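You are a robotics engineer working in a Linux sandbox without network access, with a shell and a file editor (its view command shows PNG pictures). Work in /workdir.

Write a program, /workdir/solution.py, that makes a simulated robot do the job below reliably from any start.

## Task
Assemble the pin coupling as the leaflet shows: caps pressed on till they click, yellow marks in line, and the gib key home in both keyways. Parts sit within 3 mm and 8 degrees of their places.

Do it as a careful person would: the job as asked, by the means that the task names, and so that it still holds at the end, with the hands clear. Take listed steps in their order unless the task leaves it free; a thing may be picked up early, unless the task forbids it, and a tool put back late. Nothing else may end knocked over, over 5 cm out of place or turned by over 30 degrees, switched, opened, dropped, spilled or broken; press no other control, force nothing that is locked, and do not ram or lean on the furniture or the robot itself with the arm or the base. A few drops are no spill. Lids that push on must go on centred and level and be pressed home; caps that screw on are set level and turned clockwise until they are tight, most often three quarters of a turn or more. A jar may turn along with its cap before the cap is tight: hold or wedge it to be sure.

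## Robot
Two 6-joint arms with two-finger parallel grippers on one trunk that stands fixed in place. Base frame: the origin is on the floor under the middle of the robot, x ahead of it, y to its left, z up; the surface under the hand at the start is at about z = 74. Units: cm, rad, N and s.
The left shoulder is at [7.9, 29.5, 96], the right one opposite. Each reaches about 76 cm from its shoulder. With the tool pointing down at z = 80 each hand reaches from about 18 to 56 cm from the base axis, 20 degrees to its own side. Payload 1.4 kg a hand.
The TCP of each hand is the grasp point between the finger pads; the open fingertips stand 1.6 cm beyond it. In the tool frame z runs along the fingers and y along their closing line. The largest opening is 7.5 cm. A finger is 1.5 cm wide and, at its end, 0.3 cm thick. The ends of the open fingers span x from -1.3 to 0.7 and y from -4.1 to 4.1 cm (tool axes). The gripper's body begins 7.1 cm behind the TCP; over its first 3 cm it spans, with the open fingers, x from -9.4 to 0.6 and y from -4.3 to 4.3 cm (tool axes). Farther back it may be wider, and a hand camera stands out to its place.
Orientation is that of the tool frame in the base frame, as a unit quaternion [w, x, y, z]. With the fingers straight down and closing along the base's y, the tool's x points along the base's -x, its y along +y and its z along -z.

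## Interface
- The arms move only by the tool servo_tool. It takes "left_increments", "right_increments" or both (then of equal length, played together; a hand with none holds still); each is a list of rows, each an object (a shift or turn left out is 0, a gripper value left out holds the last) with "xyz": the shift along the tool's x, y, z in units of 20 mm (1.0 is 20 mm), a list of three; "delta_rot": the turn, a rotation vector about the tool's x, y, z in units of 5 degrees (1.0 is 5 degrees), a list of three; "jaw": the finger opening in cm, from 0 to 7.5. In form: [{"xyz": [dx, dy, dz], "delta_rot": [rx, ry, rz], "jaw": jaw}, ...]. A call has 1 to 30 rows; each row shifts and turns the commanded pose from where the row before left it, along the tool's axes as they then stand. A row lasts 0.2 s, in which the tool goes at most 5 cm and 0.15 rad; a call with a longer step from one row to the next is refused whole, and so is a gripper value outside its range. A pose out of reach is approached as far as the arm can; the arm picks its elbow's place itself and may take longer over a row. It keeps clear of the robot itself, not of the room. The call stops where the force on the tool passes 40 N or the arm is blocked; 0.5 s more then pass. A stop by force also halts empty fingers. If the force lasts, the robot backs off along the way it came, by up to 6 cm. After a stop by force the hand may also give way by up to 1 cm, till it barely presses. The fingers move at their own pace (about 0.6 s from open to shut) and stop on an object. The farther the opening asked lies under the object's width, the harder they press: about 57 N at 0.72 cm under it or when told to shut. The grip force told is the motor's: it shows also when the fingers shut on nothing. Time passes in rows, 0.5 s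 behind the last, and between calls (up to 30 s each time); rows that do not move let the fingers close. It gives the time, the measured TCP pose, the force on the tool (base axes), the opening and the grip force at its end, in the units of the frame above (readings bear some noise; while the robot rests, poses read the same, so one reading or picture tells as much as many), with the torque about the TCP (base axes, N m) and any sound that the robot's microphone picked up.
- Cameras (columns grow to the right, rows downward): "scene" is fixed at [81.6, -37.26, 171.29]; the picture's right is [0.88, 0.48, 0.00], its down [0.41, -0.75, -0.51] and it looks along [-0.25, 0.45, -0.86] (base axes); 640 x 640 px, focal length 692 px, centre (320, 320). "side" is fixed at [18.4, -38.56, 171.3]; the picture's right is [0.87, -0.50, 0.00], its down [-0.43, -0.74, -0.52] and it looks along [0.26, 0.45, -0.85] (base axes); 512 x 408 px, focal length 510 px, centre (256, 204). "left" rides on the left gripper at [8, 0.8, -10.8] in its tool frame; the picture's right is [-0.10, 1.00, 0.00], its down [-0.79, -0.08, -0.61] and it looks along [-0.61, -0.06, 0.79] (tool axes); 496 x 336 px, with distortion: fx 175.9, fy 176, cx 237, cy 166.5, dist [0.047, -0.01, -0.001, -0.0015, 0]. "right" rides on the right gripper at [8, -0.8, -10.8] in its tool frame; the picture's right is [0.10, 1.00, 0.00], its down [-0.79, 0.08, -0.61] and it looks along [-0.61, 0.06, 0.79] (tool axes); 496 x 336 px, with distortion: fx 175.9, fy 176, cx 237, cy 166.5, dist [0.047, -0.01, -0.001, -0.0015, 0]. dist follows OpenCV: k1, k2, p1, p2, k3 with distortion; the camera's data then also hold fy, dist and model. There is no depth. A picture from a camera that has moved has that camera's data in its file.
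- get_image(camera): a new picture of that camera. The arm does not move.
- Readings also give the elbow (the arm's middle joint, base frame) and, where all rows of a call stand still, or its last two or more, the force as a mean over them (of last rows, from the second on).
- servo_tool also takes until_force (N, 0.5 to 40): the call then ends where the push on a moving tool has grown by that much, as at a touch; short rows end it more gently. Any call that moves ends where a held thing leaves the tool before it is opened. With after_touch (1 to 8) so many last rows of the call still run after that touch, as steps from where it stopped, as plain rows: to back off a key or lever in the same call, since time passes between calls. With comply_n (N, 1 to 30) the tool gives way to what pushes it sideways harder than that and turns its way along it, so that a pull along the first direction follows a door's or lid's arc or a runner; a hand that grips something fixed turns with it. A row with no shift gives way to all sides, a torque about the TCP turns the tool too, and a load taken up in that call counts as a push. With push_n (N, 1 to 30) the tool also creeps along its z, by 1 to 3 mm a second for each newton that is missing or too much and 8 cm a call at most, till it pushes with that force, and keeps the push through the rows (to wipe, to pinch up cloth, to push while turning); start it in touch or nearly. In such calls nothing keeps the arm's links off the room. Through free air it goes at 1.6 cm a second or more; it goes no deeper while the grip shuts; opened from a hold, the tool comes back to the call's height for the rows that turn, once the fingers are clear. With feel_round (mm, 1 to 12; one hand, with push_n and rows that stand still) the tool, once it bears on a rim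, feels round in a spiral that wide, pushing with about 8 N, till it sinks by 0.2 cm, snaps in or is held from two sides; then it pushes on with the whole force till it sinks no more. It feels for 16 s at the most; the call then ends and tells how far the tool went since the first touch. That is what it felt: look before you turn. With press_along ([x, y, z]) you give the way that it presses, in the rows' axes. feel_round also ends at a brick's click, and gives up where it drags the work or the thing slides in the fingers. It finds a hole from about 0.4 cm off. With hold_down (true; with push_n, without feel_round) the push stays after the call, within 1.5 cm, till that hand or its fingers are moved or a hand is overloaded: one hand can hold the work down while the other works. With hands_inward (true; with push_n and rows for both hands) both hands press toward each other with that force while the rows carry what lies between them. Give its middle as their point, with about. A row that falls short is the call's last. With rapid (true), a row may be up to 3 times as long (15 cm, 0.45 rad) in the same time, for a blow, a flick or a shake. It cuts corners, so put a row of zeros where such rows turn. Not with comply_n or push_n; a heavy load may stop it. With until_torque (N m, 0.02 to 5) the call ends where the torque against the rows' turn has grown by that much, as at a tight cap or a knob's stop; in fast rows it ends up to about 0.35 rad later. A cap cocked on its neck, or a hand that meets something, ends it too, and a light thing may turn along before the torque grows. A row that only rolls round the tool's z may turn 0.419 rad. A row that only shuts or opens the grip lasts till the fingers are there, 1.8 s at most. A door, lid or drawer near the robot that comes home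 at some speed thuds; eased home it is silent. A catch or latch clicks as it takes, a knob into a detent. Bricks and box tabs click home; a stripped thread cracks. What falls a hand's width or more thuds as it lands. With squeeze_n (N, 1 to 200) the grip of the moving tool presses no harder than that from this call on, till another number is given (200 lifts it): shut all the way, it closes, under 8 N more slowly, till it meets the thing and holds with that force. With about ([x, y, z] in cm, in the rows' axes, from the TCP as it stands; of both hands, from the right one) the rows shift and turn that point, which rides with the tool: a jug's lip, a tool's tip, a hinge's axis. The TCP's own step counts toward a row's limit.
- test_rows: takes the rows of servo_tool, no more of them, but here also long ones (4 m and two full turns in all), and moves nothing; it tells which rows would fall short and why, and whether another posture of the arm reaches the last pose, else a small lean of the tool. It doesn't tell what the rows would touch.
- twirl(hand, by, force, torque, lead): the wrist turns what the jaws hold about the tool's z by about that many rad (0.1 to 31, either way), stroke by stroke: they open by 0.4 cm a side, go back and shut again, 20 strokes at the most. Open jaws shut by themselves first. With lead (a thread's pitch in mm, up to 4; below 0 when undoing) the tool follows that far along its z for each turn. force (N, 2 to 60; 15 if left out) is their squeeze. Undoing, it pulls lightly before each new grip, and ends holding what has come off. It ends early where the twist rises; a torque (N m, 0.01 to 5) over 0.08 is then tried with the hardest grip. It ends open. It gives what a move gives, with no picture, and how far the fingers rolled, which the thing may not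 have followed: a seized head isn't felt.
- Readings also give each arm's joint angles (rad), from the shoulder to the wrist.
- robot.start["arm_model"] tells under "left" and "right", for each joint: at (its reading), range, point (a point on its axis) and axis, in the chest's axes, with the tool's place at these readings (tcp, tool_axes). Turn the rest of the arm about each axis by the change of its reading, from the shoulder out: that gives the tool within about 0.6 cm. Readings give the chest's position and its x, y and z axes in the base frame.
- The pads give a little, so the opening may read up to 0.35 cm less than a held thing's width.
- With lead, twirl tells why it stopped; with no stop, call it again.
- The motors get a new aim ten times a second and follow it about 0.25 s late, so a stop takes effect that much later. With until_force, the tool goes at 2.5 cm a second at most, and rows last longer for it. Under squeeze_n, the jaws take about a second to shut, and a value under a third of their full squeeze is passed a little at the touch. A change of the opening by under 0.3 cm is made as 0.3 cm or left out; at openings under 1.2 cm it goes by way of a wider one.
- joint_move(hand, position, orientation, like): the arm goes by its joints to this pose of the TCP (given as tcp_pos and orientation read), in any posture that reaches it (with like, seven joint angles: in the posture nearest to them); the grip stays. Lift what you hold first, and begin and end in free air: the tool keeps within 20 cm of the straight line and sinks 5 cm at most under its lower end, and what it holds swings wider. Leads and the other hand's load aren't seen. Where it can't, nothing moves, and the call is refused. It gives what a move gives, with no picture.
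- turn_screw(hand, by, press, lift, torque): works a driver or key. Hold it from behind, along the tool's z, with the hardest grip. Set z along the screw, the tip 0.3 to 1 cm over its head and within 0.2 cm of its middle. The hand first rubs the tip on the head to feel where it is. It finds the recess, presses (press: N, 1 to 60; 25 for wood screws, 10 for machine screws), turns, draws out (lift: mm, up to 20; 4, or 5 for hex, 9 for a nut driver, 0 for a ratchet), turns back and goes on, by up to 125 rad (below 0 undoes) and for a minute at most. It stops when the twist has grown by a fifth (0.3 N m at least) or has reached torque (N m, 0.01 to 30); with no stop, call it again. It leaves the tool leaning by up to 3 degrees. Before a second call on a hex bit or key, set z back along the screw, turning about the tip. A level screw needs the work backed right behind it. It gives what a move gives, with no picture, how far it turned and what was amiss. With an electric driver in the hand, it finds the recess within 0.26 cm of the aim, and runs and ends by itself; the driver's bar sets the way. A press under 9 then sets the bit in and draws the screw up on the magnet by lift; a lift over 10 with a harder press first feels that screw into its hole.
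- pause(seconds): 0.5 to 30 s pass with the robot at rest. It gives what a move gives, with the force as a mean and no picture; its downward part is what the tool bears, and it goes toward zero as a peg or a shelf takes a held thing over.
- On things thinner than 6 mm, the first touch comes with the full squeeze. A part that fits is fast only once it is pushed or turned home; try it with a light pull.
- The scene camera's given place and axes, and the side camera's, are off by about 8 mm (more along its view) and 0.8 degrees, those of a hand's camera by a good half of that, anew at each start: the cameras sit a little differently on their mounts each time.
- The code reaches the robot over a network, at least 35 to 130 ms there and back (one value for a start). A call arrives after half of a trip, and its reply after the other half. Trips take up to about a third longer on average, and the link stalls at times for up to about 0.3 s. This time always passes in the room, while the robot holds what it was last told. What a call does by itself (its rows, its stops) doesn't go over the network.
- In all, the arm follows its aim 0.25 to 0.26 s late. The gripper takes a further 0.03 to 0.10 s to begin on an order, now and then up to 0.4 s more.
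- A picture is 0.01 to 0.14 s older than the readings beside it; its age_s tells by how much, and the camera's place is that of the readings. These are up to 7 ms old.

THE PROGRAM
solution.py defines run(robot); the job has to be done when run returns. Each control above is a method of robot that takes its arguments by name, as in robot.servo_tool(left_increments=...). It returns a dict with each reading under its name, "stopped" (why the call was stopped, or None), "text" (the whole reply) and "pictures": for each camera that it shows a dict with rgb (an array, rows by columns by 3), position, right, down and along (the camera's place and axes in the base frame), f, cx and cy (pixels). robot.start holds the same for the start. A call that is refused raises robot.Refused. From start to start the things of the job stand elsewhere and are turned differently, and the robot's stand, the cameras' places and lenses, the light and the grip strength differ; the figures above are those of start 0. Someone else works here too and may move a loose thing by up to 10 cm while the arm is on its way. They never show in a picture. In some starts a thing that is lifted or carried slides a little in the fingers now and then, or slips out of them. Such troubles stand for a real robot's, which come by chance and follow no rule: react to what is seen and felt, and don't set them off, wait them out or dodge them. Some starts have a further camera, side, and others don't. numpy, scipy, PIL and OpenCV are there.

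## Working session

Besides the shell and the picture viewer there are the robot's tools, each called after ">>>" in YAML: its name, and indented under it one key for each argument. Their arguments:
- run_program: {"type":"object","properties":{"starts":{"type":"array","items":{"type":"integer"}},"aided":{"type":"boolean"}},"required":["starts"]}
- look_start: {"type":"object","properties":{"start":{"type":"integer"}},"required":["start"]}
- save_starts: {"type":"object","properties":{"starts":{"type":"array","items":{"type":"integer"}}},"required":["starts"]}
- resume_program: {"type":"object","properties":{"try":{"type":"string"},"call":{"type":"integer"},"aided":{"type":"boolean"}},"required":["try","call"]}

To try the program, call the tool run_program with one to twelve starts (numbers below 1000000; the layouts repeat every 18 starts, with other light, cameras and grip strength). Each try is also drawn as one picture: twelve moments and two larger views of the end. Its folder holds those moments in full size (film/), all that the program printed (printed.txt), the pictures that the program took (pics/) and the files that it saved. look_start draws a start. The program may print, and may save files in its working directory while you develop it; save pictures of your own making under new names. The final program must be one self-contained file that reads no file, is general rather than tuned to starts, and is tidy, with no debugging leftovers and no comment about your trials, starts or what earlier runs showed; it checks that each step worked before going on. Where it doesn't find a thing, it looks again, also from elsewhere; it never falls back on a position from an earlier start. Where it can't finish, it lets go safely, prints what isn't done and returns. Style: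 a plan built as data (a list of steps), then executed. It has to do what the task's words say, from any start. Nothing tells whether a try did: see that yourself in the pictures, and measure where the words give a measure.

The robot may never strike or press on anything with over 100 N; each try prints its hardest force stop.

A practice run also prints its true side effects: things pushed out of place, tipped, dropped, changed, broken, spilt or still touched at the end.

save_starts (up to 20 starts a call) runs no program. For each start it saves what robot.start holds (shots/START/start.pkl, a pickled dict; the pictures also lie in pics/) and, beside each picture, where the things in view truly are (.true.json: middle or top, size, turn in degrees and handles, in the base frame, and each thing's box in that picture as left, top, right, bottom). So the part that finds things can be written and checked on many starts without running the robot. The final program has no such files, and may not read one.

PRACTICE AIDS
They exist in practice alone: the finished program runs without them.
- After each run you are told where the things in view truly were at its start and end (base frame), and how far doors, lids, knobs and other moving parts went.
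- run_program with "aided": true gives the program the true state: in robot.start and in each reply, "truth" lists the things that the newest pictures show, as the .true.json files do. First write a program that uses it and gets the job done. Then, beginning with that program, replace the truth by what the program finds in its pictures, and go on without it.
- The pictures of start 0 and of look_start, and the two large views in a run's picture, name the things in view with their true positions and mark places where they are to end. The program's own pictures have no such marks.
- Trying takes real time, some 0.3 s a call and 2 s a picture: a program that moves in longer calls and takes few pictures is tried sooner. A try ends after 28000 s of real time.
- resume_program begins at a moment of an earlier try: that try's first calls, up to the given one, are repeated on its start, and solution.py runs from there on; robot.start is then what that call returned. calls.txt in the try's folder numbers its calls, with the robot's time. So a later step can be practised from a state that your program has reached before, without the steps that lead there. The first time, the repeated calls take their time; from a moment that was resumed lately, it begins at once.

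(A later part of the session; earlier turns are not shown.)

```bash
cd /workdir && cat p/70_scene.py p/72_search.py
```

```text
# ---------------------------------------------------------------- the scene

FAIR_RATE, GOOD_RATE, FINGER_RATE, MOST_SURPRISE = 0.23, 0.35, 0.6, 30
POOR_MERIT, DOUBTFUL_MERIT, LEAST_MERIT, GOOD_MERIT = 0.6, 0.75, 0.9, 1.0
CLEAR_MERIT, FAIR_MERIT, SURE_MERIT = 1.15, 1.25, 1.7


class Scene:
    """The things and the hands, kept up to date from pictures."""

    def __init__(self, robot):
        self.robot, self.belief, self.things, self.table_colours = robot, Belief(), [], {}
        self.ends = (-56.0, 56.0)     # how far the table is known to go to the right and to the left
        self.bare = np.zeros((0, 3))  # points at which the table's top was seen
        self.lost = []                # and near which parts went missing
        self.shunned = []             # hands and tool poses with which the present step went wrong
        self.begun = []               # kinds and seats: where that step may have left a part
        self.hands = {name: Hand(self.belief, name, robot.start) for name in SIDES}
        self.cameras = {name: hand.camera for name, hand in self.hands.items()}
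        for name, picture in robot.start["pictures"].items():
            if name not in self.cameras:
                axes = Rotation.from_matrix(np.c_[picture["right"], picture["down"], picture["along"]])
                self.cameras[name] = Frame(self.belief, pose(picture["position"], axes.as_matrix()),
                                           spread_of(0.7, 0.7, 1.3, 0.7, 0.7, 0.7))

    def all(self, *kinds):
        return [thing for thing in self.things if thing.kind in kinds]

    def doubts(self, thing):
        """How many reasons there are not to count on a thing."""
        troubles = sum(norm(T[:3, 3] - thing.middle) < 3 for _, T in self.shunned) * (thing.state == "loose")
        return 0 if thing.state in ("held", "seated") else troubles + (thing.merit < FAIR_MERIT)

    def lacks(self, kinds):
        return [kind for kind in kinds if sum(not self.doubts(thing) for thing in self.all(kind)) < kind.count]

    def add(self, kind, local, spread, parent=None):
        self.things.append(Thing(self.belief, kind, local, spread, parent))
        return self.things[-1]

    def on(self, thing):
        return [other for other in self.things if other.parent is thing]

    def forget(self, thing):
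        for other in self.on(thing):
            other.attach(None)
        self.things.remove(thing)
        self.belief.drop(thing)

    def racks_under(self, thing):
        return [rack for rack in self.all(*RACKS) if rack.kind.shape.distance(carry(inv(rack.T), [thing.T[:3, 3]]))[0] < 0.5]

    def lose(self, thing):
        """Forgets a part that isn't where it was, with the rack that it stood in and all that is on that."""
        racks = set(self.racks_under(thing))
        self.lost.append(np.r_[thing.middle[:2], TABLE + 1])
        for other in [other for other in self.things if other is thing or racks & set(self.racks_under(other))]:
            self.forget(other)

    def failures(self, hand, T):
        """How often the present step has gone wrong with a hand about a pose."""
        return sum(math.exp(-norm((T - there)[:3, 3] / 4) ** 2 - norm((T - there)[:3, :3] / 0.5) ** 2)
                   for who, there in self.shunned if who is hand)

    def ground_at(self, point):
        """The height of the fixed things' top at a point."""
        heights = [TABLE]
        for thing in self.all(*FIXTURES):
            over = carry(inv(thing.T), [[*point[:2], TABLE + 50]])
            for solid in thing.kind.shape.solids:
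                near, far = solid.span(over, -Z[None], 0)
                heights += [TABLE + 50 - near[0]] * bool(far[0] > near[0])
        return max(heights)

    def grounds(self, view, uv, height):
        """The heights of the surfaces on which a thing may stand whose middle, that high over them, shows there."""
        levels = TABLE + np.array([0, PLATE_TOP, 1.17, 2.0, FLANGE_TOP])
        return [z for z in levels if any(abs(self.ground_at(p) - z) < 0.15 for p in view.on_plane(uv + disc(3, 3), z + height))]

    def placed(self, but=None):
        return [(thing.kind.shape, thing.T) for thing in self.things if thing is not but]

    def picture(self, camera, picture=None, keep=False):
        """Takes a picture. One to keep gets a frame of its own, which stays when the hand moves on."""
        frame = self.cameras[camera]
        view = View(picture or self.robot.get_image(camera=camera)["pictures"][camera], frame.copy() if keep else frame)
        shapes = [(hand.shape, hand.T) for hand in self.hands.values()]
        shapes += [(arm_shape(hand.side, hand.true_q), pose()) for name, hand in self.hands.items() if name != camera]
        view.robot = [(shape, inv(view.frame.T) @ T) for shape, T in shapes]
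        view.balance(view.paint(shapes + self.placed(), 4), self.table_colours.get(camera))
        self.table_colours[camera] = view.table_colour
        return view

    def blockers(self, view, shape, T, but=None):
        return view.before(shape, T, self.placed(but) + view.robot_shapes())

    def sight(self, view, thing, spread=None):
        """Fits a thing in a picture, within its doubt or a smaller spread, and learns from the fit if it is sound."""
        shape, A = thing.kind.shape, thing.rates_from(view.frame)
        fit = view.fit(shape, thing.T, A @ self.belief.P @ A.T if spread is None else spread, self.blockers(view, shape, thing.T, thing))
        if fit and fit.rate > (GOOD_RATE if fit.loose else FAIR_RATE) and fit.surprise < MOST_SURPRISE:
            self.belief.absorb(A, fit.H, fit.g)
            view.seen[thing] = fit
        return view.seen.get(thing)

    def sight_fingers(self, view, hand):
        """Learns where a hand's camera sits from its fingers, which at first may be well nearer or farther than told."""
        A = hand.rates_from(view.frame)
        starts = [shifted(hand.T, far * view.frame.T[:3, 2]) for far in ([0] if hand.finger_looks else np.arange(-2.4, 2, 0.6))]
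        fits = [(view.fit(hand.shape, T, A @ self.belief.P @ A.T, []), T) for T in starts]
        rate, fit, T = max([(fit.rate, fit, T) for fit, T in fits if fit], key=first, default=(0, None, None))
        if rate > FINGER_RATE:
            self.belief.absorb(A, fit.H, fit.g + fit.H @ twist_of(inv(hand.T) @ T))
            hand.finger_looks += 1

    def mind_slide(self, view, hand):
        """Lets the held part slide up or down in the fingers if the hand's picture fits that clearly better."""
        thing, shape, slide = hand.held, hand.held.kind.shape, level_spread(hand.held.T, 0.05, 0.5, 0.5, 0.4)
        blockers, spread = self.blockers(view, shape, thing.T, thing), thing.doubt(view.frame)
        stayed, slid = (view.fit(shape, thing.T, spread + more, blockers) for more in (0, slide))
        if stayed and slid and slid.rate > max(GOOD_RATE, stayed.rate + 0.15):
            thing.loosen(slide)
            hand.allow_slip(0.05, 1, 0.1)
            return True
        return False

    def near(self, point, reach):
        return [thing for thing in self.things if thing.kind.holds and norm(thing.middle - point) < reach]

    def look(self, camera, *wanted, keep=False):
        """Takes a picture and learns from the large things in it and from the wanted ones."""
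        view, hand = self.picture(camera, keep=keep), self.hands.get(camera)
        if hand and not hand.held and hand.width > 1.2 and hand.finger_looks < 16:
            self.sight_fingers(view, hand)
        if hand and hand.held:
            self.mind_slide(view, hand)
        for thing in dict.fromkeys(self.all(BASE) + self.all(UPPER, *FIXTURES) + list(wanted)):
            if view.shows(view.pixels(carry(thing.T, thing.kind.shape.corners))).any():
                self.sight(view, thing)
        return view


# ---------------------------------------------------------------- finding things

NOTHING = 0.0, None, None, None
TURNS = np.radians(np.arange(0, 360, 4))
GRID = np.stack(np.meshgrid(np.arange(10, 110), np.arange(-90, 90), TABLE, indexing="ij"), -1)[:, :, 0]


def best_match(plan, inner, outer, yaws):
    """How well and where on a map of the GRID one box stands out from a larger one; each has a middle x and half sizes."""
    x, y = np.mgrid[-30:31, -30:31].astype(np.float32)
    found = []
    for yaw in np.radians(yaws):
        u, v = x * math.cos(yaw) + y * math.sin(yaw), y * math.cos(yaw) - x * math.sin(yaw)
        under, around = (ramp(length - abs(u - at), -0.5, 0.5) * ramp(width - abs(v), -0.5, 0.5) for at, length, width in (inner, outer))
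        around -= under
        match = cv2.filter2D(plan, -1, under / under.sum() - around / around.sum(), borderType=cv2.BORDER_CONSTANT)
        found.append((match.max(), pose(GRID[np.unravel_index(match.argmax(), match.shape)], turn(yaw * Z))))
    return max(found, key=first)


def resting(kind, middle, tilt, yaw, ground):
    """The pose of a thing at rest on the ground with its middle over that point."""
    R = turn(yaw * Z) @ turn(tilt * Y)
    return pose(np.r_[(middle - R @ kind.shape.middle)[:2], ground - (kind.shape.corners @ R[2]).min()], R)


def resting_spread(T, shift):
    return level_spread(T, shift, 6) if T[2, 2] > 0.99 else level_spread(T, shift, 6, 6, 0.2)


@dataclass(eq=False)
class Seat:
    """A place for a part: a pose in a parent frame."""
    parent: Frame
    local: np.ndarray
    rims: tuple = ()       # how high over its place the part is at each rim that it passes on its way in
    bite: float = 0.0      # and when it has caught, so that it may be pressed
    force: float = 0.0     # with which it has to be pressed home
    clicks: bool = False
    lean: float = 0.0      # by which the part has room to lean in it

    @property
    def T(self):
        return self.parent.T @ self.local if self.parent else self.local

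    @property
    def depth(self):
        return max(self.rims, default=0.0)

    def over(self, height):
        return self.T @ pose(height * Z) if self.rims else shifted(self.T, height * Z)

    def turned(self, angle):
        return replace(self, local=self.local @ spun(angle))

    def leant(self, share=1.0):
        """The place of a part that leans back by a share of its room. Leaning forward, the key is hard to grip."""
        pivot = pose(self.depth / 2 * Z)
        return replace(self, local=self.local @ pivot @ pose(R=turn(share * self.lean * X)) @ inv(pivot))

    def leanings(self):
        return [self.leant(share) for share in ((1, 0, -1) if self.lean else (0,))]

    def heights(self):
        """The places of a part that has stuck on its way in."""
        return [replace(self, local=self.local @ pose(height * Z), rims=(max(self.depth - height, 0.0),))
                for height in np.arange(0.4, self.depth + 0.1, 0.2)]


def sockets_for(scene, kind, but=None):
    """The free places in the racks where such a part can stand."""
    seats = [Seat(rack, pose((x, 0, z)), (depth,), depth - 0.3, lean=rad(leans[kind.name]))
             for rack in scene.all(*RACKS) for x, z, depth, leans in rack.kind.sockets if kind.name in leans]
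    return [seat for seat in seats if set(scene.near(carry(seat.T, kind.shape.middle), 1.5)) <= {but}]


def keyway_scores(view, shaft, blockers):
    """For each of the TURNS of a shaft that was fitted in a picture, how much of its keyway then shows."""
    T = view.shown(view.seen[shaft])
    T = T @ spun(-azimuth(T[:3, 0]))
    plain, scores = view.outline(PLAIN_SHAFT, T, blockers, 0.7), np.zeros(len(TURNS))
    top = plain.points[:, 2] > 6.1
    for i, angle in enumerate(TURNS if top.sum() >= 8 else ()):
        line = view.outline(KEYWAY, T @ spun(angle), blockers, 0.8)
        if len(line.uv):
            own = ((cdist(line.uv, plain.uv) > 1.5) | (abs(line.normals @ plain.normals.T) < 0.8)).all(1)
            scores[i] = 0.8 * (view.support(line) - 0.25) @ (own * np.where(line.points[:, 2] > 6.19, 1, 0.1))
        rim, gap = view.support(plain)[top], unit(plain.points[top, :2]) @ spun(angle)[:2, 1] > 0.955
        scores[i] += 0.7 * (rim.mean() - rim[gap]).sum()
    return scores


class Search:
    """Finds what is missing from the scene in some pictures. A thing that is in question counts as missing."""

    def __init__(self, scene, views, in_question=None):
        self.scene, self.views, self.thing, self.masks = scene, views, in_question, {}

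    @property
    def known(self):
        return [thing for thing in self.scene.things if thing is not self.thing]

    def blockers(self, view, kind, T):
        return self.scene.blockers(view, kind.shape, T, self.thing)

    def has_room(self, kind, T):
        """Whether such a thing at T would keep out of the known things, and a little away from the leaflet."""
        return all(thing.kind.shape.distance(carry(inv(thing.T) @ T, kind.shape.core)).min() > (1.2 if thing.kind is LEAFLET else -0.3)
                   for thing in self.known)

    def cover(self, view, things, robot=False):
        """The mask of some things, and of the robot."""
        key = view, robot, self.scene.belief.stamp, *things
        if key not in self.masks:
            placed = [(thing.kind.shape, thing.T) for thing in things] + view.robot_shapes() * robot
            self.masks = dict(list(self.masks.items())[-60:] + [(key, view.paint(placed, 2) * np.int16(ONE))])
        return self.masks[key]

    def unexplained(self, view, uv):
        """How surely some pixels show something that isn't known yet."""
        return view.read(view.colours["any"], uv) * (1 - view.read(self.cover(view, self.scene.things, True), uv))

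    def spots(self, view, colour, covers, thinnest, thickest):
        """The middles of patches of a colour, beside some things, whose half widths lie in a range."""
        mask = (view.colours[colour] - self.cover(view, covers, True) > ONE / 2).astype(np.uint8)
        _, labels, stats, _ = cv2.connectedComponentsWithStats(1 - mask, connectivity=4)
        depth = cv2.distanceTransform(mask | (stats[labels, 4] < 300), cv2.DIST_L2, 5)
        depth = cv2.GaussianBlur(depth, (0, 0), 0.8)
        uv = np.argwhere((depth >= cv2.dilate(depth, np.ones((7, 7)))) & (depth > 1))[:, ::-1]
        found, around = [], np.linspace(0, 2 * math.pi, 24, endpoint=False)
        for u, v in sorted(uv, key=lambda at: -depth[at[1], at[0]]):
            p = view.on_plane((u, v), TABLE + 1)[0]
            half = depth[v, u] / view.scale(p)
            rim = (u, v) + (2 * depth[v, u] + 3) * np.c_[np.cos(around), np.sin(around)]
            if (15 < p[0] < 90 and abs(p[1]) < 70 and thinnest < half < thickest
                    and view.read(view.colours[colour], rim).min() < 0.3
                    and all(math.hypot(u - a, v - b) > 2.5 * depth[b, a] for a, b in found)):
                found.append((u, v))
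                yield np.array([u, v], float), half

    def merit(self, view, kind, T, fit=None):
        """How well a picture bears out such a thing at T, from about 0 to 2, and how much that counts."""
        shape, shown = kind.shape, view.shown(fit) if fit else T
        blockers = self.blockers(view, kind, T)
        line = view.outline(shape, T, blockers, 2.0, shown)
        core = view.pixels(carry(shown, shape.core[view.sees(carry(T, shape.core), blockers)]))
        if len(line.uv) < 8 or len(core) < 15:
            return 0.0, 0.0
        share = {name: view.read(colour, core).mean() for name, colour in view.colours.items()}
        fill = ramp(share["any"], 0.1, 0.7) * ramp(share[kind.colour], 0.05, 0.35)
        hull = cv2.convexHull(view.pixels(carry(shown, shape.corners)).astype(np.float32))[:, 0]
        rim = np.vstack([hull + s * (np.roll(hull, 1, 0) - hull) for s in (0.17, 0.5, 0.83)])
        lengths = np.tile(norm(np.roll(hull, 1, 0) - hull, axis=1), 3)
        out = np.tile(unit(hull - np.roll(hull, 1, 0))[:, ::-1] * (1, -1), (3, 1))
        halo = self.unexplained(view, rim + 3 * out) @ lengths / lengths.sum()
        if kind.colour == "grey":
            warmth, around = (view.read(view.colours["warmth"], uv) for uv in (core, rim + 4 * out))
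            warmer = ramp(np.median(warmth) - max(np.percentile(around, 35), -0.04), 0.04, 0.13)
            fill = max(fill, warmer * ramp(share["any"] - share["grey"], 0.5, 0.1)) * ramp(3 * share["red"] + share["tan"], 0.7, 0.3)
        edges = view.agreement(line, blur=0.6) / shape.contrast
        alike = self.cover(view, [thing for thing in self.known if kind.colour in thing.kind.shows])
        merit = edges + fill * (1 - view.read(alike, core).mean() * ramp(edges, 0.42, 0.2)) - halo
        if kind.mark and view.sees(carry(T, [kind.mark]), blockers)[0]:
            merit += 0.5 * (view.read(view.colours["tan"], view.pixels(carry(shown, kind.mark) + np.c_[disc(0.3, 0.3), np.zeros(5)])).max() - 1)
        return merit, line.share ** 2 * min(view.scale(T[:3, 3]) / 6, 2) ** 2

    def joint_merit(self, kind, T):
        """The mean merit of a pose in all pictures."""
        merits = []
        for view in self.views:
            line = view.outline(kind.shape, T, self.blockers(view, kind, T), 2.5)
            at = view.sweep(T, line, spread_of(0.12, 0.12, 0.12, 0, 0, 0))[0] if len(line.uv) >= 8 else None
            merits.append((0.0, 0.0) if at is None else self.merit(view, kind, at))
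        merits, weights = np.array(merits).T
        return merits @ weights / (weights.sum() + 0.03)

    def fitted(self, kind, T, spread, source=None):
        """The mean merit of a thing fitted near T in each picture, and its pose in the best picture with that picture.
        If T was found in one of them, the other cameras may be off from that one."""
        found = [(0.03, 0.0, T, None)]
        for view in self.views:
            apart = 2 * spread_in(inv(T) @ source.frame.T, source.frame.doubt(view.frame)) if source else 0
            fit = view.fit(kind.shape, T, spread + apart, self.blockers(view, kind, T))
            if fit:
                merit, weight = self.merit(view, kind, fit.T, fit)
                found.append((weight, merit, fit.T, view))
        weights, merits = np.array([entry[:2] for entry in found]).T
        return merits @ weights / weights.sum(), *found[np.argmax(weights * merits)][2:]

    def guesses(self, view, kind, uv, tilts):
        """The poses of such a thing that suit a spot best, with their merits."""
        ranked = []
        for tilt in map(rad, tilts):
            height = carry(resting(kind, np.zeros(3), tilt, 0, 0), kind.shape.middle)[2]
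            for ground in self.scene.grounds(view, uv, height) if kind.holds else [TABLE]:
                middle = view.on_plane(uv, ground + height)[0]
                for yaw in np.radians(np.arange(0, 360, 10 if kind.shape.radius > 4 else 20) if tilt or kind.mark else [0]):
                    T = resting(kind, middle, tilt, yaw, ground)
                    line = view.outline(kind.shape, T, self.blockers(view, kind, T), 3.0)
                    if len(line.uv) >= 6:
                        T, score = view.sweep(T, line, level_spread(T, 0.25 * kind.shape.radius + 0.2, 0))
                        ranked.append((score * line.share ** 0.3, T))
        ranked.sort(key=first, reverse=True)
        for _, T in ranked[:8 if kind.mark else 3]:
            fit = view.fit(kind.shape, T, resting_spread(T, 0.4), self.blockers(view, kind, T))
            if fit and self.has_room(kind, fit.T):
                yield self.merit(view, kind, fit.T, fit)[0], fit.T

    def best_guess(self, view, kind, uv, tilts):
        """The pose for a spot that all pictures bear out best: their merit, the kind, the pose and the picture."""
        guesses = list(self.guesses(view, kind, uv, tilts))
        least = max([DOUBTFUL_MERIT] + [merit - 0.2 for merit, _ in guesses])
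        return max([(self.fitted(kind, T, spread_of(0.1, 0.1, 0.1, 1, 1, 1), view)[0] - 0.08 * (T[2, 2] < 0.99), kind, T, view)
                    for merit, T in guesses if merit > least], key=first, default=NOTHING)

    def explain(self, view, uv, half, kinds):
        """Adds the thing that accounts best for a spot, if one does. Unless that is sure, other pictures get a say."""
        patch = uv + disc(math.ceil(half * view.scale(view.on_plane(uv, TABLE)[0])), 1)
        kinds = [kind for kind in kinds if view.read(view.colours[kind.colour], patch).mean() > 0.25]
        best = NOTHING
        for rests in (slice(0, 1), slice(1, None)):
            if best[0] < SURE_MERIT or best[1] is CENTRING:
                best = max([best] + [self.best_guess(view, kind, uv, kind.rests[rests]) for kind in kinds], key=first)
        merit, kind, T, _ = best
        if DOUBTFUL_MERIT < merit < SURE_MERIT:
            for other in sorted((other for other in self.views if other is not view), key=lambda other: self.merit(other, kind, T)[1])[-2:]:
                uv = other.pixels(carry(T, kind.shape.middle))
                best = max([best] + [self.best_guess(other, each, uv, [tilt]) for each in kinds for tilt in each.rests], key=first)
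        merit, kind, T, view = best
        if merit > LEAST_MERIT:
            self.admit(kind, T, resting_spread(T, 1.5), merit, view)

    def admit(self, kind, T, spread, merit, source=None):
        thing = self.scene.add(kind, T, spread)
        thing.merit = merit
        for view in sorted(self.views, key=lambda other: other is not source):
            self.scene.sight(view, thing, resting_spread(T, 0.1) if view is source else None)
        return thing

    def find(self, kinds, thinnest, thickest, colour="any"):
        """Looks for some kinds of things on the table or, by their colour, also on other things."""
        for view in self.views if self.scene.lacks(kinds) else ():
            def covers():
                return [thing for thing in self.scene.things if colour in ("any", *thing.kind.shows)]

            for uv, half in list(self.spots(view, colour, covers(), thinnest, thickest)):
                if self.scene.lacks(kinds) and view.read(self.cover(view, covers(), True), uv + disc(4, 1)).mean() < 0.8:
                    self.explain(view, uv, half, kinds)

    def find_table(self):
        """Finds the table's ends, and the leaflet as the place of its size where no picture shows the table."""
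        bare = np.zeros(GRID.shape[:2], np.float32)
        for view in self.views:
            uv = view.pixels(GRID)
            bare = np.maximum(bare, view.shows(uv) * (1 - view.read(view.colours["any"], uv)))
        wide = GRID[0, (bare > 0.8).sum(0) > 12, 1]
        self.scene.ends, self.scene.bare = (wide.min() + 1, wide.max() - 1), GRID[bare > 0.8]
        match, T = best_match(-bare, (6, 6, 21.2), (4.5, 7.5, 24), range(-99, 100, 3))
        if match > 0.5:
            self.admit(LEAFLET, T, level_spread(T, 1.5, 2), SURE_MERIT)

    def wood_map(self):
        """For each point of the GRID, how surely the pictures show unknown wood just over it, from -1 to 1."""
        votes, weights = 0.0, 1.0
        for view in self.views:
            uv = view.pixels(GRID + 1.1 * Z)
            free = view.shows(uv) * (1 - view.read(self.cover(view, self.scene.things, True), uv))
            weight = free * (view.f[0] / norm(GRID - view.eye, axis=-1)) ** 2
            votes, weights = votes + weight * (2 * view.read(view.colours["tan"], uv) - 1), weights + weight
        return (votes / weights).astype(np.float32)

    def find_racks(self):
        """Finds where the missing racks stand, and then which is which."""
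        kinds, places = self.scene.lacks(RACKS), []
        for rack in self.scene.all(*kinds):
            self.scene.forget(rack)
        plan = self.wood_map()
        for _ in kinds:
            match, T = best_match(plan, (0, 9.5, 2.4), (0, 12.5, 4.0), range(0, 180, 3))
            plan[(abs(carry(inv(T), GRID)[..., :2]) < (10.5, 3.2)).all(-1)] = 0
            places += [T] * bool(match > 0.6)
        fits = [{kind: max((self.fitted(kind, T @ V, level_spread(T, 0.6, 3)) for V in (pose(), spun(math.pi))), key=first) for kind in kinds}
                for T in places]
        order = max(permutations(kinds, len(places)), key=lambda order: sum(fit[kind][0] for fit, kind in zip(fits, order)))
        for fit, kind in zip(fits, order):
            merit, T, view = fit[kind]
            if merit > GOOD_MERIT:
                self.admit(kind, T, level_spread(T, 0.6, 2), merit, view)

    def best_of(self, kind, places):
        return max([(self.joint_merit(kind, place.T), place) for place in places], key=first, default=(0.0, None))

    def find_at(self, kind, choices):
        """Looks for parts of a kind, for one in each of some lists of places."""
        for merit, place in sorted((self.best_of(kind, places) for places in choices), key=first, reverse=True):
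            spread = (0.25, 12, 2 + deg(place.lean) / 6, 0.03) if kind is KEY else (0.25, 3, 0.15, 0.03)
            if merit > DOUBTFUL_MERIT and self.scene.lacks([kind]):
                merit, T, view = self.fitted(kind, place.T, level_spread(place.T, *spread))
                if merit > GOOD_MERIT:
                    self.admit(kind, T, level_spread(T, *spread), merit, view).depth = place.depth

    def find_in_racks(self, kind):
        sockets = [socket for socket in sockets_for(self.scene, kind) if not socket.lean or self.joint_merit(kind, socket.T) > 0.35]
        turns = TURNS[::4] if kind.keyed else [0]
        self.find_at(kind, [[place for angle in turns for place in socket.turned(angle).leanings()] for socket in sockets])

    def worth(self):
        """The mean merit in the pictures of the thing in question, and how much that counts."""
        thing = self.thing
        merits, weights = np.array([self.merit(view, thing.kind, thing.T, view.seen.get(thing)) for view in self.views]).T
        return merits @ weights / (weights.sum() + 1e-6), weights.sum()

    def rests_otherwise(self):
        """Whether the one picture shows the thing in question at another tilt; if so, it is taken to rest like that."""
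        thing, (view,) = self.thing, self.views
        merit, _, T, _ = self.best_guess(view, thing.kind, view.pixels(thing.middle), thing.kind.rests)
        if merit < self.worth()[0] + 0.08:
            return False
        alike = T[:3, 2] @ thing.T[:3, 2]
        if (abs(alike) if thing.kind.two_way else alike) > math.cos(rad(15)):
            return False
        thing.reset(T, resting_spread(T, 1.5))
        self.scene.sight(view, thing, resting_spread(T, 0.1))
        return True

    def review(self, things):
        """Forgets those of some things that the pictures show not to be there."""
        for thing in things:
            merit, weight = Search(self.scene, self.views, thing).worth()
            if weight > 0.3 and merit < POOR_MERIT:
                self.scene.forget(thing)
            elif weight > 0.3:
                thing.merit = merit

    def find_all(self):
        self.review([thing for thing in self.scene.things if thing.state == "loose" or thing.kind in RACKS])
        for kind, seat in self.scene.begun:
            if self.scene.lacks([kind]) and not set(self.scene.near(carry(seat.T, kind.shape.middle), 2.5)) & set(self.scene.all(kind)):
                self.find_at(kind, [[seat] + seat.heights()])
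        self.find([BASE, UPPER], 2, 9)
        if not self.scene.all(LEAFLET):
            self.find_table()
        self.find_racks()
        for kind in self.scene.lacks(PARTS):
            self.find_in_racks(kind)
        self.find([SHAFT, CENTRING, PIN, BUFFER, CAP, *self.scene.lacks([WASHER, KEY])], 0.2, 2)
        for kind in PARTS[1:]:
            self.find([kind], 0.25, 2, kind.colour)
        for thing in [thing for thing in self.scene.things if thing.state == "loose" and thing.merit < FAIR_MERIT]:
            if not self.scene.lacks([thing.kind]):
                self.scene.forget(thing)
            else:
                self.review([thing])
```

```bash
cd /workdir && cat p/74_room.py p/76_grips.py p/80_motion.py
```

```text
# ---------------------------------------------------------------- room to move in

STAND = Shape(block((-20, 16.5), (-44, 44), (0, 86)), block((-20, 11), (-36, 36), (0, 130)))
ARM_GAP = 5.0       # between the balls of the two arms
TRAVEL_GAP = 1.5    # round a travelling hand
SAFE_HEIGHT = TABLE + 8.5     # over all loose things, wherever they may be
CARES = (1.0, 0.5, 0.1)       # shares of the usual room round the hand and its joints, to be tried in turn


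class Room:
    """What the hands have to keep clear of, as it stands now."""

    def __init__(self, scene, but=None, care=1.0):
        placed = [(STAND, pose())] + [(thing.kind.shape, thing.T) for thing in scene.things
                                      if thing is not but and thing.state != "held"]
        self.shapes = [(shape, inv(T)) for shape, T in placed]
        self.middles = np.array([carry(T, shape.middle) for shape, T in placed])
        self.radii = np.array([shape.radius for shape, _ in placed])
        self.right_end, self.left_end = scene.ends
        self.need = care * hand_skin()[:, 4]

    def gap(self, points, need):
        """The least room to spare, up to 3 cm, round points that each need some."""
        _, y, z = points.T
        gap = min(3.0, (np.minimum(z - TABLE, np.minimum(self.left_end - y, y - self.right_end)) - need).min())
        near = cdist(self.middles, points) < self.radii[:, None] + need + gap
        for i in np.flatnonzero(near.any(1)):
            shape, back = self.shapes[i]
            gap = min(gap, (shape.distance(carry(back, points[near[i]])) - (need + 0 * y)[near[i]]).min())
        return gap

    def hand_gap(self, T, width):
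        return self.gap(carry(T, hand_points(width)), self.need)


def hand_points(width):
    return hand_skin()[:, :3] + np.outer(hand_skin()[:, 3] * width / 2, Y)


def balls_gap(ours, theirs):
    return min((cdist(a[:, :3], b[:, :3]) - a[:, 3:] - b[:, 3]).min() for a, b in zip(ours, theirs))


def balls_at(hand, *poses):
    return np.concatenate([hand.balls(angles_of(hand.side, T)) for T in poses], axis=1)


def straight(side, start, end, step):
    """The joint angles along a straight move."""
    shift, spin = end[:3, 3] - start[:3, 3], turn_of(start[:3, :3].T @ end[:3, :3])
    n = max(1, math.ceil(norm(shift) / step), math.ceil(norm(spin) / 0.1))
    return [angles_of(side, pose(start[:3, 3] + s * shift, start[:3, :3] @ turn(s * spin))) for s in np.arange(1, n + 1) / n]


def raised(hand, T, height):
    """A pose lifted to at least that height, and drawn toward the shoulder as far as it then has to be."""
    inward = unit((root_of(hand.side) - T[:3, 3]) * (1, 1, 0))
    for back in (0, 1, 2, 4, 7, 11, -3, -6) if height > T[2, 3] else ():
        lifted = shifted(T, (height - T[2, 3]) * Z + back * inward)
        if hand.leeway_at(angles_of(hand.side, lifted)) > 0.02:
            return lifted
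    return raised(hand, T, height - 2) if height > T[2, 3] else T


def paced(side, corners):
    """A way through joint angles, its corners rounded and cut into rows that start and end gently."""
    corners = [q for a, b in zip(corners, corners[1:]) for q in np.linspace(a, b, 4)[:-1]] + [corners[-1]]
    for _ in range(2):
        corners = [corners[0]] + [a + s * (b - a) for a, b in zip(corners, corners[1:]) for s in (0.25, 0.75)] + [corners[-1]]
    poses = [chain(side, q)[0] for q in corners]
    steps = [twist_of(inv(a) @ b) for a, b in zip(poses, poses[1:])]
    gone = np.cumsum([0] + [max(norm(d[:3]) / 3.6, norm(d[3:]) / 0.12) + 1e-6 for d in steps])
    pace = np.cumsum([0.5] + [1] * max(0, math.ceil(gone[-1] - 1.4)) + [0.6, 0.3])
    return list(np.array([np.interp(pace * gone[-1] / pace[-1], gone, q) for q in np.transpose(corners)]).T)


def parks_of(side):
    """Poses in which a hand waits, ever farther out of the other's way."""
    return [pose(root_of(side) + reach * spun(rad(swing * side))[:3, 0] + 3 * Z, attitude(rad(swing * side), rad(tilt)))
            for reach, swing, tilt in ((27, 6, 10), (21, 15, 0), (22, 35, 0), (22, 60, 0))]


def detours(hand, goal):
    """Ever longer lists of joint angles by which a hand may go to a pose."""
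    held = carry(hand.held.local, hand.held.kind.shape.corners) if hand.held else np.zeros((0, 3))
    below = [(np.vstack([held, PAD_END * Z]) @ -T[2, :3]).max() for T in (hand.T, goal)]
    far, top = norm((goal - hand.T)[:2, 3]) > 5, max(hand.T[2, 3], goal[2, 3])

    def ends(height):
        return [angles_of(hand.side, raised(hand, T, max(height, far * (SAFE_HEIGHT + hang)))) for T, hang in zip((hand.T, goal), below)]

    for height in (0, top + 2, top + 5, top + 9, top + 14):
        yield ends(height)
    first, last = ends(top + 5)
    for park in parks_of(hand.side)[:2]:
        yield [first, angles_of(hand.side, park), last]
    for aside in np.random.default_rng(0).normal(0, (0.5, 0.4, 0.4, 0.4, 0.1, 0.4), (16, 6)):
        if hand.leeway_at((first + last) / 2 + aside) > 0.05:
            yield [first, (first + last) / 2 + aside, last]


def find_way(room, hand, other, goal, width, care=1.0):
    """Rows of joint angles that take a hand to a pose clear of everything, or None."""
    balls, start, end = other.balls(), hand.true_q, angles_of(hand.side, goal)

    def room_at(q):
        T = chain(hand.side, q)[0]
        gap = room.hand_gap(T, width)
        if hand.held:
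            gap = min(gap, room.gap(carry(T @ hand.held.local, hand.held.kind.shape.skin), 0.0))
        return gap, T[:3, 3]

    ends, apart = [room_at(start), room_at(end)], min(ARM_GAP, balls_gap(hand.balls(), balls)) - 1.5 + care

    def is_clear(q):
        if balls_gap(hand.balls(q), balls) < apart:
            return False
        gap, p = room_at(q)
        return gap > min([care * TRAVEL_GAP] + [there - 0.3 + care * (0.2 + 0.15 * norm(p - end)) for there, end in ends])

    for vias in detours(hand, goal) if is_clear(end) else ():
        way = paced(hand.side, [start, *vias, end])
        if all(is_clear(q) for a, b in zip([start] + way, way) for q in ((a + b) / 2, b)):
            return way
    return None


# ---------------------------------------------------------------- choosing grips

TILTS = np.radians([-32, -25, -15, -5, 5, 15, 25, 33, 40, 46, 51, 55, 58, 62])
SPINS = [spun(rad(angle)) for angle in range(0, 360, 15)]
KEY_SPINS = [spun(rad(angle)) for angle in range(-45, 46, 15)]     # closing fingers turn the key in a round hole
MARGINS = {0.7: 0.0, 0.45: 0.3, 0.25: 1.0}     # room between an open finger and the part, and its cost
REGRIP_COST, RETRY_COST = 4.0, 3.0


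@dataclass(eq=False)
class Grip:
    hold: Hold
    local: np.ndarray     # the part's pose in the tool frame


@dataclass(eq=False)
class Stance:
    """How a hand stands to a part that it takes or puts down."""
    cost: float
    hand: Hand
    grip: Grip
    variant: np.ndarray   # a turn of the part that makes no difference to the job
    opening: float
    lift: float           # how much higher the part and the open fingers are free

    def tool(self, P):
        return P @ self.variant @ inv(self.grip.local)


@dataclass
class Route:
    """A grip for a part and the seat that it takes the part to, with the cost of the whole way."""
    cost: float = math.inf
    pick: Stance = None
    seat: Seat = None


def pad_point(tilt, rise):
    """The point of a pad that is to meet a part, that high over the pad's lowest corner."""
    ahead, _, up = attitude(0, tilt)
    outline = np.array([(PAD_NEAR, 0, -4), (PAD_NEAR, 0, PAD_END), (PAD_FAR, 0, PAD_END), (pad_far_edge(-4), 0, -4)])
    u, h = outline @ ahead, outline @ up
    k = h.argmin()
    near, far = np.interp(h[k] + rise, h[k::-1], u[k::-1]), np.interp(h[k] + rise, h[k:], u[k:])
    return up * (h[k] + rise) + ahead * min((near + far) / 2, near + 0.6)


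def pinching(point, heading, tilt, rise):
    R = attitude(heading, tilt)
    return pose(point - R @ pad_point(tilt, rise), R)


def fingertips(T):
    """The height of the fingers' lowest corner."""
    return carry(T, [(PAD_NEAR, 0, PAD_END), (PAD_FAR, 0, PAD_END)])[:, 2].min()


def variants_of(kind):
    return [pose()] if kind.keyed else SPINS


def is_upright(P):
    return P[2, 2] > math.cos(rad(28))


def is_sound(kind, grip):
    """Whether the fingers meet the part with their pads alone."""
    return kind.shape.distance(carry(inv(grip.local), hand_points(grip.hold.width + 0.2))).min() > 0.02


@lru_cache(maxsize=20)
def upright_grips(kind):
    grips = [Grip(hold, inv(pinching(hold.pinch, rad(heading), tilt, hold.rise)))
             for hold in kind.holds for heading in hold.headings for tilt in TILTS]
    return [grip for grip in grips if is_sound(kind, grip)]


def lying_grips(kind, P):
    """The grips for a part that doesn't stand, each with the end of it that is to come up."""
    ground, grips = carry(P, kind.shape.corners)[:, 2].min(), []
    ends = [pose()] + [pose(2 * kind.shape.middle[2] * Z, turn(math.pi * Y))] * kind.two_way
    headings = azimuth(P[:3, 2]) + np.radians([0, 180] if P[2, 2] > -0.9 else np.arange(0, 360, 30))
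    for hold, V in product([hold for hold in kind.holds if hold.lying], ends):
        point = carry(P @ V, hold.pinch)
        rises = {min(rise, point[2] - ground - 0.14) for rise in (0.65, 0.4)}
        grips += [(Grip(hold, inv(pinching(point, heading, tilt, rise)) @ P @ V), [V])
                  for heading, tilt, rise in product(headings, TILTS, rises)]
    return [(grip, variants) for grip, variants in grips if is_sound(kind, grip)]


def hover_of(hand, T, height):
    """The pose that high over a tool's pose, drawn back along the fingers' gap as far as it has to be."""
    behind = unit(np.cross(Z, T[:3, 1]))
    hovers = [shifted(T, height * Z + back * behind) for back in (0, 1, 2.5, 4)]
    return next((hover for hover in hovers if hand.leeway_at(angles_of(hand.side, hover)) > 0.02), hovers[0])


def awkwardness(hand, T, depth, least):
    """What speaks against a tool pose from which the hand also has to rise by depth."""
    q = angles_of(hand.side, T)
    spare = hand.leeway_at(q)
    if spare > least:
        spare = min(spare, hand.leeway_at(angles_of(hand.side, shifted(T, (depth + 0.4) * Z))))
    if spare <= least:
        return math.inf
    return 0.12 / (spare + 0.02) + ((tilt_of(T) - rad(15)) / rad(35)) ** 2 + 0.1 * q[5] ** 2


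class Planner:
    """Finds how to bring one part to a seat: at once, or by way of places where it is gripped anew."""

    def __init__(self, scene, thing, care=1.0):
        self.scene, self.thing, self.kind, self.room = scene, thing, thing.kind, Room(scene, thing, care)
        self.least_leeway = 0.02 * care

    def stance(self, hand, grip, P, variants, depth):
        """The best way to have the part at P in that grip, or None."""
        best, tools = None, [P @ V @ inv(grip.local) for V in variants]
        wider = [2.2 * abs(V[1, 0]) * (self.kind is KEY) for V in variants]
        costs = [awkwardness(hand, T, depth, self.least_leeway) + grip.hold.cost + more + RETRY_COST * self.scene.failures(hand, T)
                 for T, more in zip(tools, wider)]
        for i in np.argsort(costs):
            if costs[i] >= (best.cost if best else math.inf):
                break
            lift = max(depth, carry(P, self.kind.shape.corners)[:, 2].max() - fingertips(tools[i])) + 1.2
            hover = hover_of(hand, tools[i], lift)
            for margin, cost in MARGINS.items() if hand.leeway_at(angles_of(hand.side, hover)) > self.least_leeway else ():
                opening = grip.hold.width + 2 * margin + wider[i]
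                gap = self.room.hand_gap(tools[i], opening)
                if gap > 0 and all(self.room.hand_gap(T, opening) > 0 for T in (hover, (hover + tools[i]) / 2)):
                    cost += costs[i] + 4 * max(0.25 - gap, 0)
                    if not best or cost < best.cost:
                        best = Stance(cost, hand, grip, variants[i], opening, lift)
                    break
        return best

    def picks(self, P, depth, variants=None):
        """The ways to take the part from a pose, the best first."""
        if is_upright(P):
            grips = [(grip, variants or variants_of(self.kind)) for grip in upright_grips(self.kind)]
        else:
            grips = lying_grips(self.kind, P)
        stances = [self.stance(hand, grip, P, variants, depth) for hand in self.scene.hands.values() for grip, variants in grips]
        return sorted(filter(None, stances), key=lambda stance: stance.cost)

    def put(self, hand, grip, seat, short=0.0):
        """The best way to have the part in a seat, or that much short of it."""
        stance = self.stance(hand, grip, seat.over(short), variants_of(self.kind), max(seat.depth - short, 0))
        if stance and seat.lean:
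            leant = self.stance(hand, grip, seat.leant().over(short), [stance.variant], 0)
            return leant and replace(leant, cost=(leant.cost + stance.cost) / 2, lift=max(leant.lift, stance.lift))
        return stance and replace(stance, lift=stance.lift + short)

    def leg(self, picks, seat, limit=math.inf):
        """The best route to a seat with one of some grips; it has no grip if none costs less than the limit."""
        best = Route()
        for pick in picks:
            if pick.cost >= min(best.cost, limit):
                break
            put = self.put(pick.hand, pick.grip, seat)
            if put and pick.cost + put.cost < min(best.cost, limit):
                best = Route(pick.cost + put.cost, pick, seat)
        return best

    @cached_property
    def free_spots(self):
        """Points on the table with room for the part, those that both hands reach best first."""
        around = disc(max(self.kind.shape.radius + 2, 4), 0.5)
        around, spots = np.c_[around, np.full(len(around), 0.7)], []
        grid = [np.array([x, y, TABLE]) for x in range(24, 62, 2) for y in range(-40, 41, 2)]
        for p in sorted(grid, key=lambda p: sum((norm(p - root_of(side)) - 42) ** 2 for side in SIDES.values())):
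            if (len(spots) < 12 and all(norm(p - q) > 7 for q in spots)
                    and (norm(self.scene.bare - p, axis=1) < 4).sum() > 40 and self.room.gap(p + around, 0.0) > 0.1):
                spots.append(p)
        return spots

    def stands(self, anyhow=False):
        """Places where the part can stand for a while, the safest first."""
        places = sockets_for(self.scene, self.kind, self.thing)
        if 0 in self.kind.rests or anyhow:
            places += [Seat(None, pose(p)) for p in self.free_spots]
        return [replace(seat, local=seat.local @ V) for seat in places for V in (SPINS[::2] if self.kind.keyed else [pose()])]

    def beds(self):
        """Places where it can lie."""
        return [Seat(None, resting(self.kind, p, rad(tilt), rad(yaw), TABLE))
                for p in self.free_spots for tilt in self.kind.rests if 0 < abs(tilt) < 180 for yaw in range(0, 360, 30)]

    def by_stand(self, picks, seat, best):
        """The best route to a seat by way of a stand, unless another one is better."""
        lasts = self.picks(seat.T, seat.depth)[:40]
        for stand in self.stands():
            extra = REGRIP_COST + 4 * (self.kind is PIN and not stand.rims)
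            second = self.leg(lasts, replace(stand.leant(), lean=0), best.cost - extra - picks[0].cost)
            first = self.leg(picks[:40], stand, best.cost - extra - second.cost) if second.pick else Route()
            if first.pick:
                best = replace(first, cost=first.cost + second.cost + extra)
        return best

    def to_stand(self, picks):
        """A route that brings a lying part to stand, if need be after laying it down elsewhere."""
        stands = self.stands()
        best = min([Route()] + [self.leg(picks, stand) for stand in stands], key=lambda route: route.cost)
        firsts = () if best.pick else sorted((self.leg(picks, bed) for bed in self.beds()), key=lambda route: route.cost)
        for first in [route for route in firsts if route.pick]:
            seconds = self.picks(first.seat.T, 0.0)
            if any(self.leg(seconds, stand).pick for stand in stands):
                return first
        return best

    def route(self, seat):
        thing, best = self.thing, Route()
        picks = self.picks(thing.T, thing.depth, KEY_SPINS if self.kind is KEY and thing.depth < 2 else None)
        if picks and thing.turn_known:
            best = self.leg(picks, seat)
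            if best.cost > REGRIP_COST + 2:
                best = self.by_stand(picks, seat, best)
        return self.to_stand(picks) if picks and not best.pick and not is_upright(thing.T) else best


# ---------------------------------------------------------------- moving

TAKE_UP = rad(0.03)       # a joint's play is taken up for a move longer than this
LEAST_TURN = rad(1.2)     # the wrist's friction swallows a smaller turn
STIFFNESS = 13.0          # N for each cm that the hand is pushed up from its aim
TOUCH_FORCE = 8.0


class Trouble(Exception):
    """A step didn't go as it should."""


class GiveUp(Exception):
    """A step can't be done."""


def rows_through(poses):
    """The rows of servo_tool that lead from the first of some poses through the others."""
    rows = []
    for a, b in zip(poses, poses[1:]):
        step = twist_of(inv(a) @ b)
        n = math.ceil(max(norm(step[:3]) / 4.8, norm(step[3:]) / 0.145, 0.1))
        rows += [{"xyz": (turn(-i * step[3:] / n) @ step[:3] / n / 2).tolist(),
                  "delta_rot": (np.degrees(step[3:]) / n / 5).tolist()} for i in range(n)]
    return rows


def trailing(behind, way, most):
    """How far something that follows the joints loosely is behind them after they have gone a way."""
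    for step in np.diff(way, axis=0):
        behind = np.clip(behind + step, -most, most)
    return behind


def steadied(hand, T, point):
    """A tool pose with the hand's present turn if that is too near to mend; a point in its frame keeps its place."""
    R = hand.T[:3, :3]
    return T if norm(turn_of(R.T @ T[:3, :3])) > LEAST_TURN else pose(carry(T, point) - R @ point, R)


class Motion:
    """Moves the hands to true poses, making up for the arms' errors, play and friction."""

    def __init__(self, robot, scene):
        self.robot, self.scene, self.clicks = robot, scene, 0

    def other(self, hand):
        return next(other for other in self.scene.hands.values() if other is not hand)

    def call(self, hand, rows, **options):
        """Plays some rows and takes in the readings. Returns whether it went unstopped."""
        before = hand.q
        try:
            reply = self.robot.servo_tool(**{hand.name + "_increments": rows}, **options)
        except self.robot.Refused as refusal:
            raise Trouble(f"a move was refused: {refusal}") from None
        for each in self.scene.hands.values():
            each.read(reply)
        self.clicks += any(sound in str(reply.get("heard")) for sound in ("snap", "click"))
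        hand.play = trailing(hand.play, [before, hand.q], PLAY)
        hand.lag = np.where(abs(hand.q - before) > TAKE_UP, np.sign(hand.q - before) * LAG, hand.lag)
        hand.stir(hand.q - before, 3 if reply["stopped"] or "push_n" in options else 1)
        if hand.held and not hand.grips(hand.hold):
            self.scene.lose(hand.held)
            name, hand.held = hand.held.kind.name, None
            raise Trouble(f"the {name} left the fingers")
        return not reply["stopped"]

    def play(self, hand, way, jaw=None, **options):
        """Takes a hand through true joint angles. Returns whether it got there."""
        q, (play, lag), first = hand.true_q, (hand.play, hand.lag), (hand.play, hand.lag)
        readings, aims = [hand.q], [hand.q + lag]
        for target in way:
            sense = np.sign(target - q)
            q, play, lag = np.where(abs(target - q) > TAKE_UP, (target, sense * PLAY, sense * LAG), (q, play, lag))
            readings.append(hand.reading_for(target) + play)
            aims.append(readings[-1] + lag)
        rows = rows_through([chain(hand.side, aim)[0] for aim in aims])
        if jaw is not None:
            rows[0]["jaw"] = float(min(jaw, 7.5))
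        if not all(self.call(hand, rows[at:at + 30], **options) for at in range(0, len(rows), 30)):
            return False
        hand.play, hand.lag = trailing(first[0], readings[:-1] + [hand.q], PLAY), trailing(first[1], aims, LAG)
        self.scene.belief.stamp += 1
        return norm((chain(hand.side, way[-1])[0] - hand.T)[:3, 3]) < 1.5

    def jaw(self, hand, width, **options):
        self.call(hand, [{"jaw": float(min(width, 7.5))}], **options)

    def line(self, hand, *poses, step=1.0, partly=False, **options):
        """Goes straight from pose to pose; if partly, no farther than the arm reaches."""
        way = [q for a, b in zip((hand.T, *poses), poses) for q in straight(hand.side, a, b, step)]
        least = min(-0.08, hand.leeway_at(hand.true_q) - 0.02)
        within = list(takewhile(lambda q: hand.leeway_at(q) > least, way))
        if len(within) < len(way) and not partly:
            raise Trouble(f"the {hand.name} hand can't reach that far")
        return bool(within) and self.play(hand, within, **options)

    def lower(self, hand, T, force, step=0.3, up=Z):
        """Goes level to over a pose and then down to it, unless it touches something first."""
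        return self.line(hand, shifted(T, up * (up @ (hand.T - T)[:3, 3])), T, step=step, until_force=force)

    def rise(self, hand, free, height, up=Z):
        """Draws the hand straight up until it is free, and on to a height; a load on it swallows part of a lift."""
        clear, goal = shifted(hand.T, free * up), hover_of(hand, hand.T, height)
        for _ in range(3):
            self.line(hand, *[clear] * bool(hand.T[2, 3] < clear[2, 3]), goal, step=0.7, partly=True)
            if hand.T[2, 3] > goal[2, 3] - 0.5:
                return

    def press(self, hand, force, up, **options):
        """Pushes down with a force and takes the load off again."""
        self.call(hand, [{"xyz": [0, 0, 0]}] * 5, push_n=force, press_along=(-up @ hand.T[:3, :3]).tolist(), **options)
        load = (hand.force - hand.idle) @ up
        if load > 4:
            self.line(hand, shifted(hand.T, (load - 2) / STIFFNESS * up))

    def travel(self, hand, T, then=None, jaw=None):
        """Goes to a pose by a clear way. The other hand makes room there, and at the pose that comes then."""
        other, needed = self.other(hand), balls_at(hand, T, T if then is None else then)
        for attempt, care in enumerate((1.0, 1.0, 0.5, 0.1)):
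            if attempt or balls_gap(other.balls(), needed) < ARM_GAP:
                if not self.park(other, needed, 5.0 * attempt) or attempt > 2:
                    self.park(hand)
                    self.park(other, needed, 5.0 * attempt)
            way = find_way(Room(self.scene), hand, other, T, max(hand.width, jaw or 0), care)
            if way and self.play(hand, way, jaw):
                return
            needed = np.concatenate([needed, hand.balls()], axis=1)
        raise Trouble(f"no way for the {hand.name} hand")

    def park(self, hand, needed=None, spare=0.0):
        """Draws a hand back, so far that the balls that the other arm needs are free, if it can with some to spare."""
        room = Room(self.scene)
        parks = [(math.inf if needed is None else balls_gap(balls_at(hand, T), needed) - ARM_GAP, T)
                 for T in parks_of(hand.side) if room.hand_gap(T, hand.width) > 1]
        for care, (gap, T) in product(CARES, sorted(parks, key=lambda park: max(spare - park[0], 0))):
            if gap > 0 and norm((hand.T - T)[:3, 3]) < 2:
                return True
            way = gap > 0 and find_way(room, hand, self.other(hand), T, hand.width, care)
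            if way:
                return self.play(hand, way)
        return False

    def park_both(self):
        """Returns whether both hands are drawn back."""
        left, right = self.scene.hands.values()
        return (self.park(left) & self.park(right)) or (self.park(left) & self.park(right))
```

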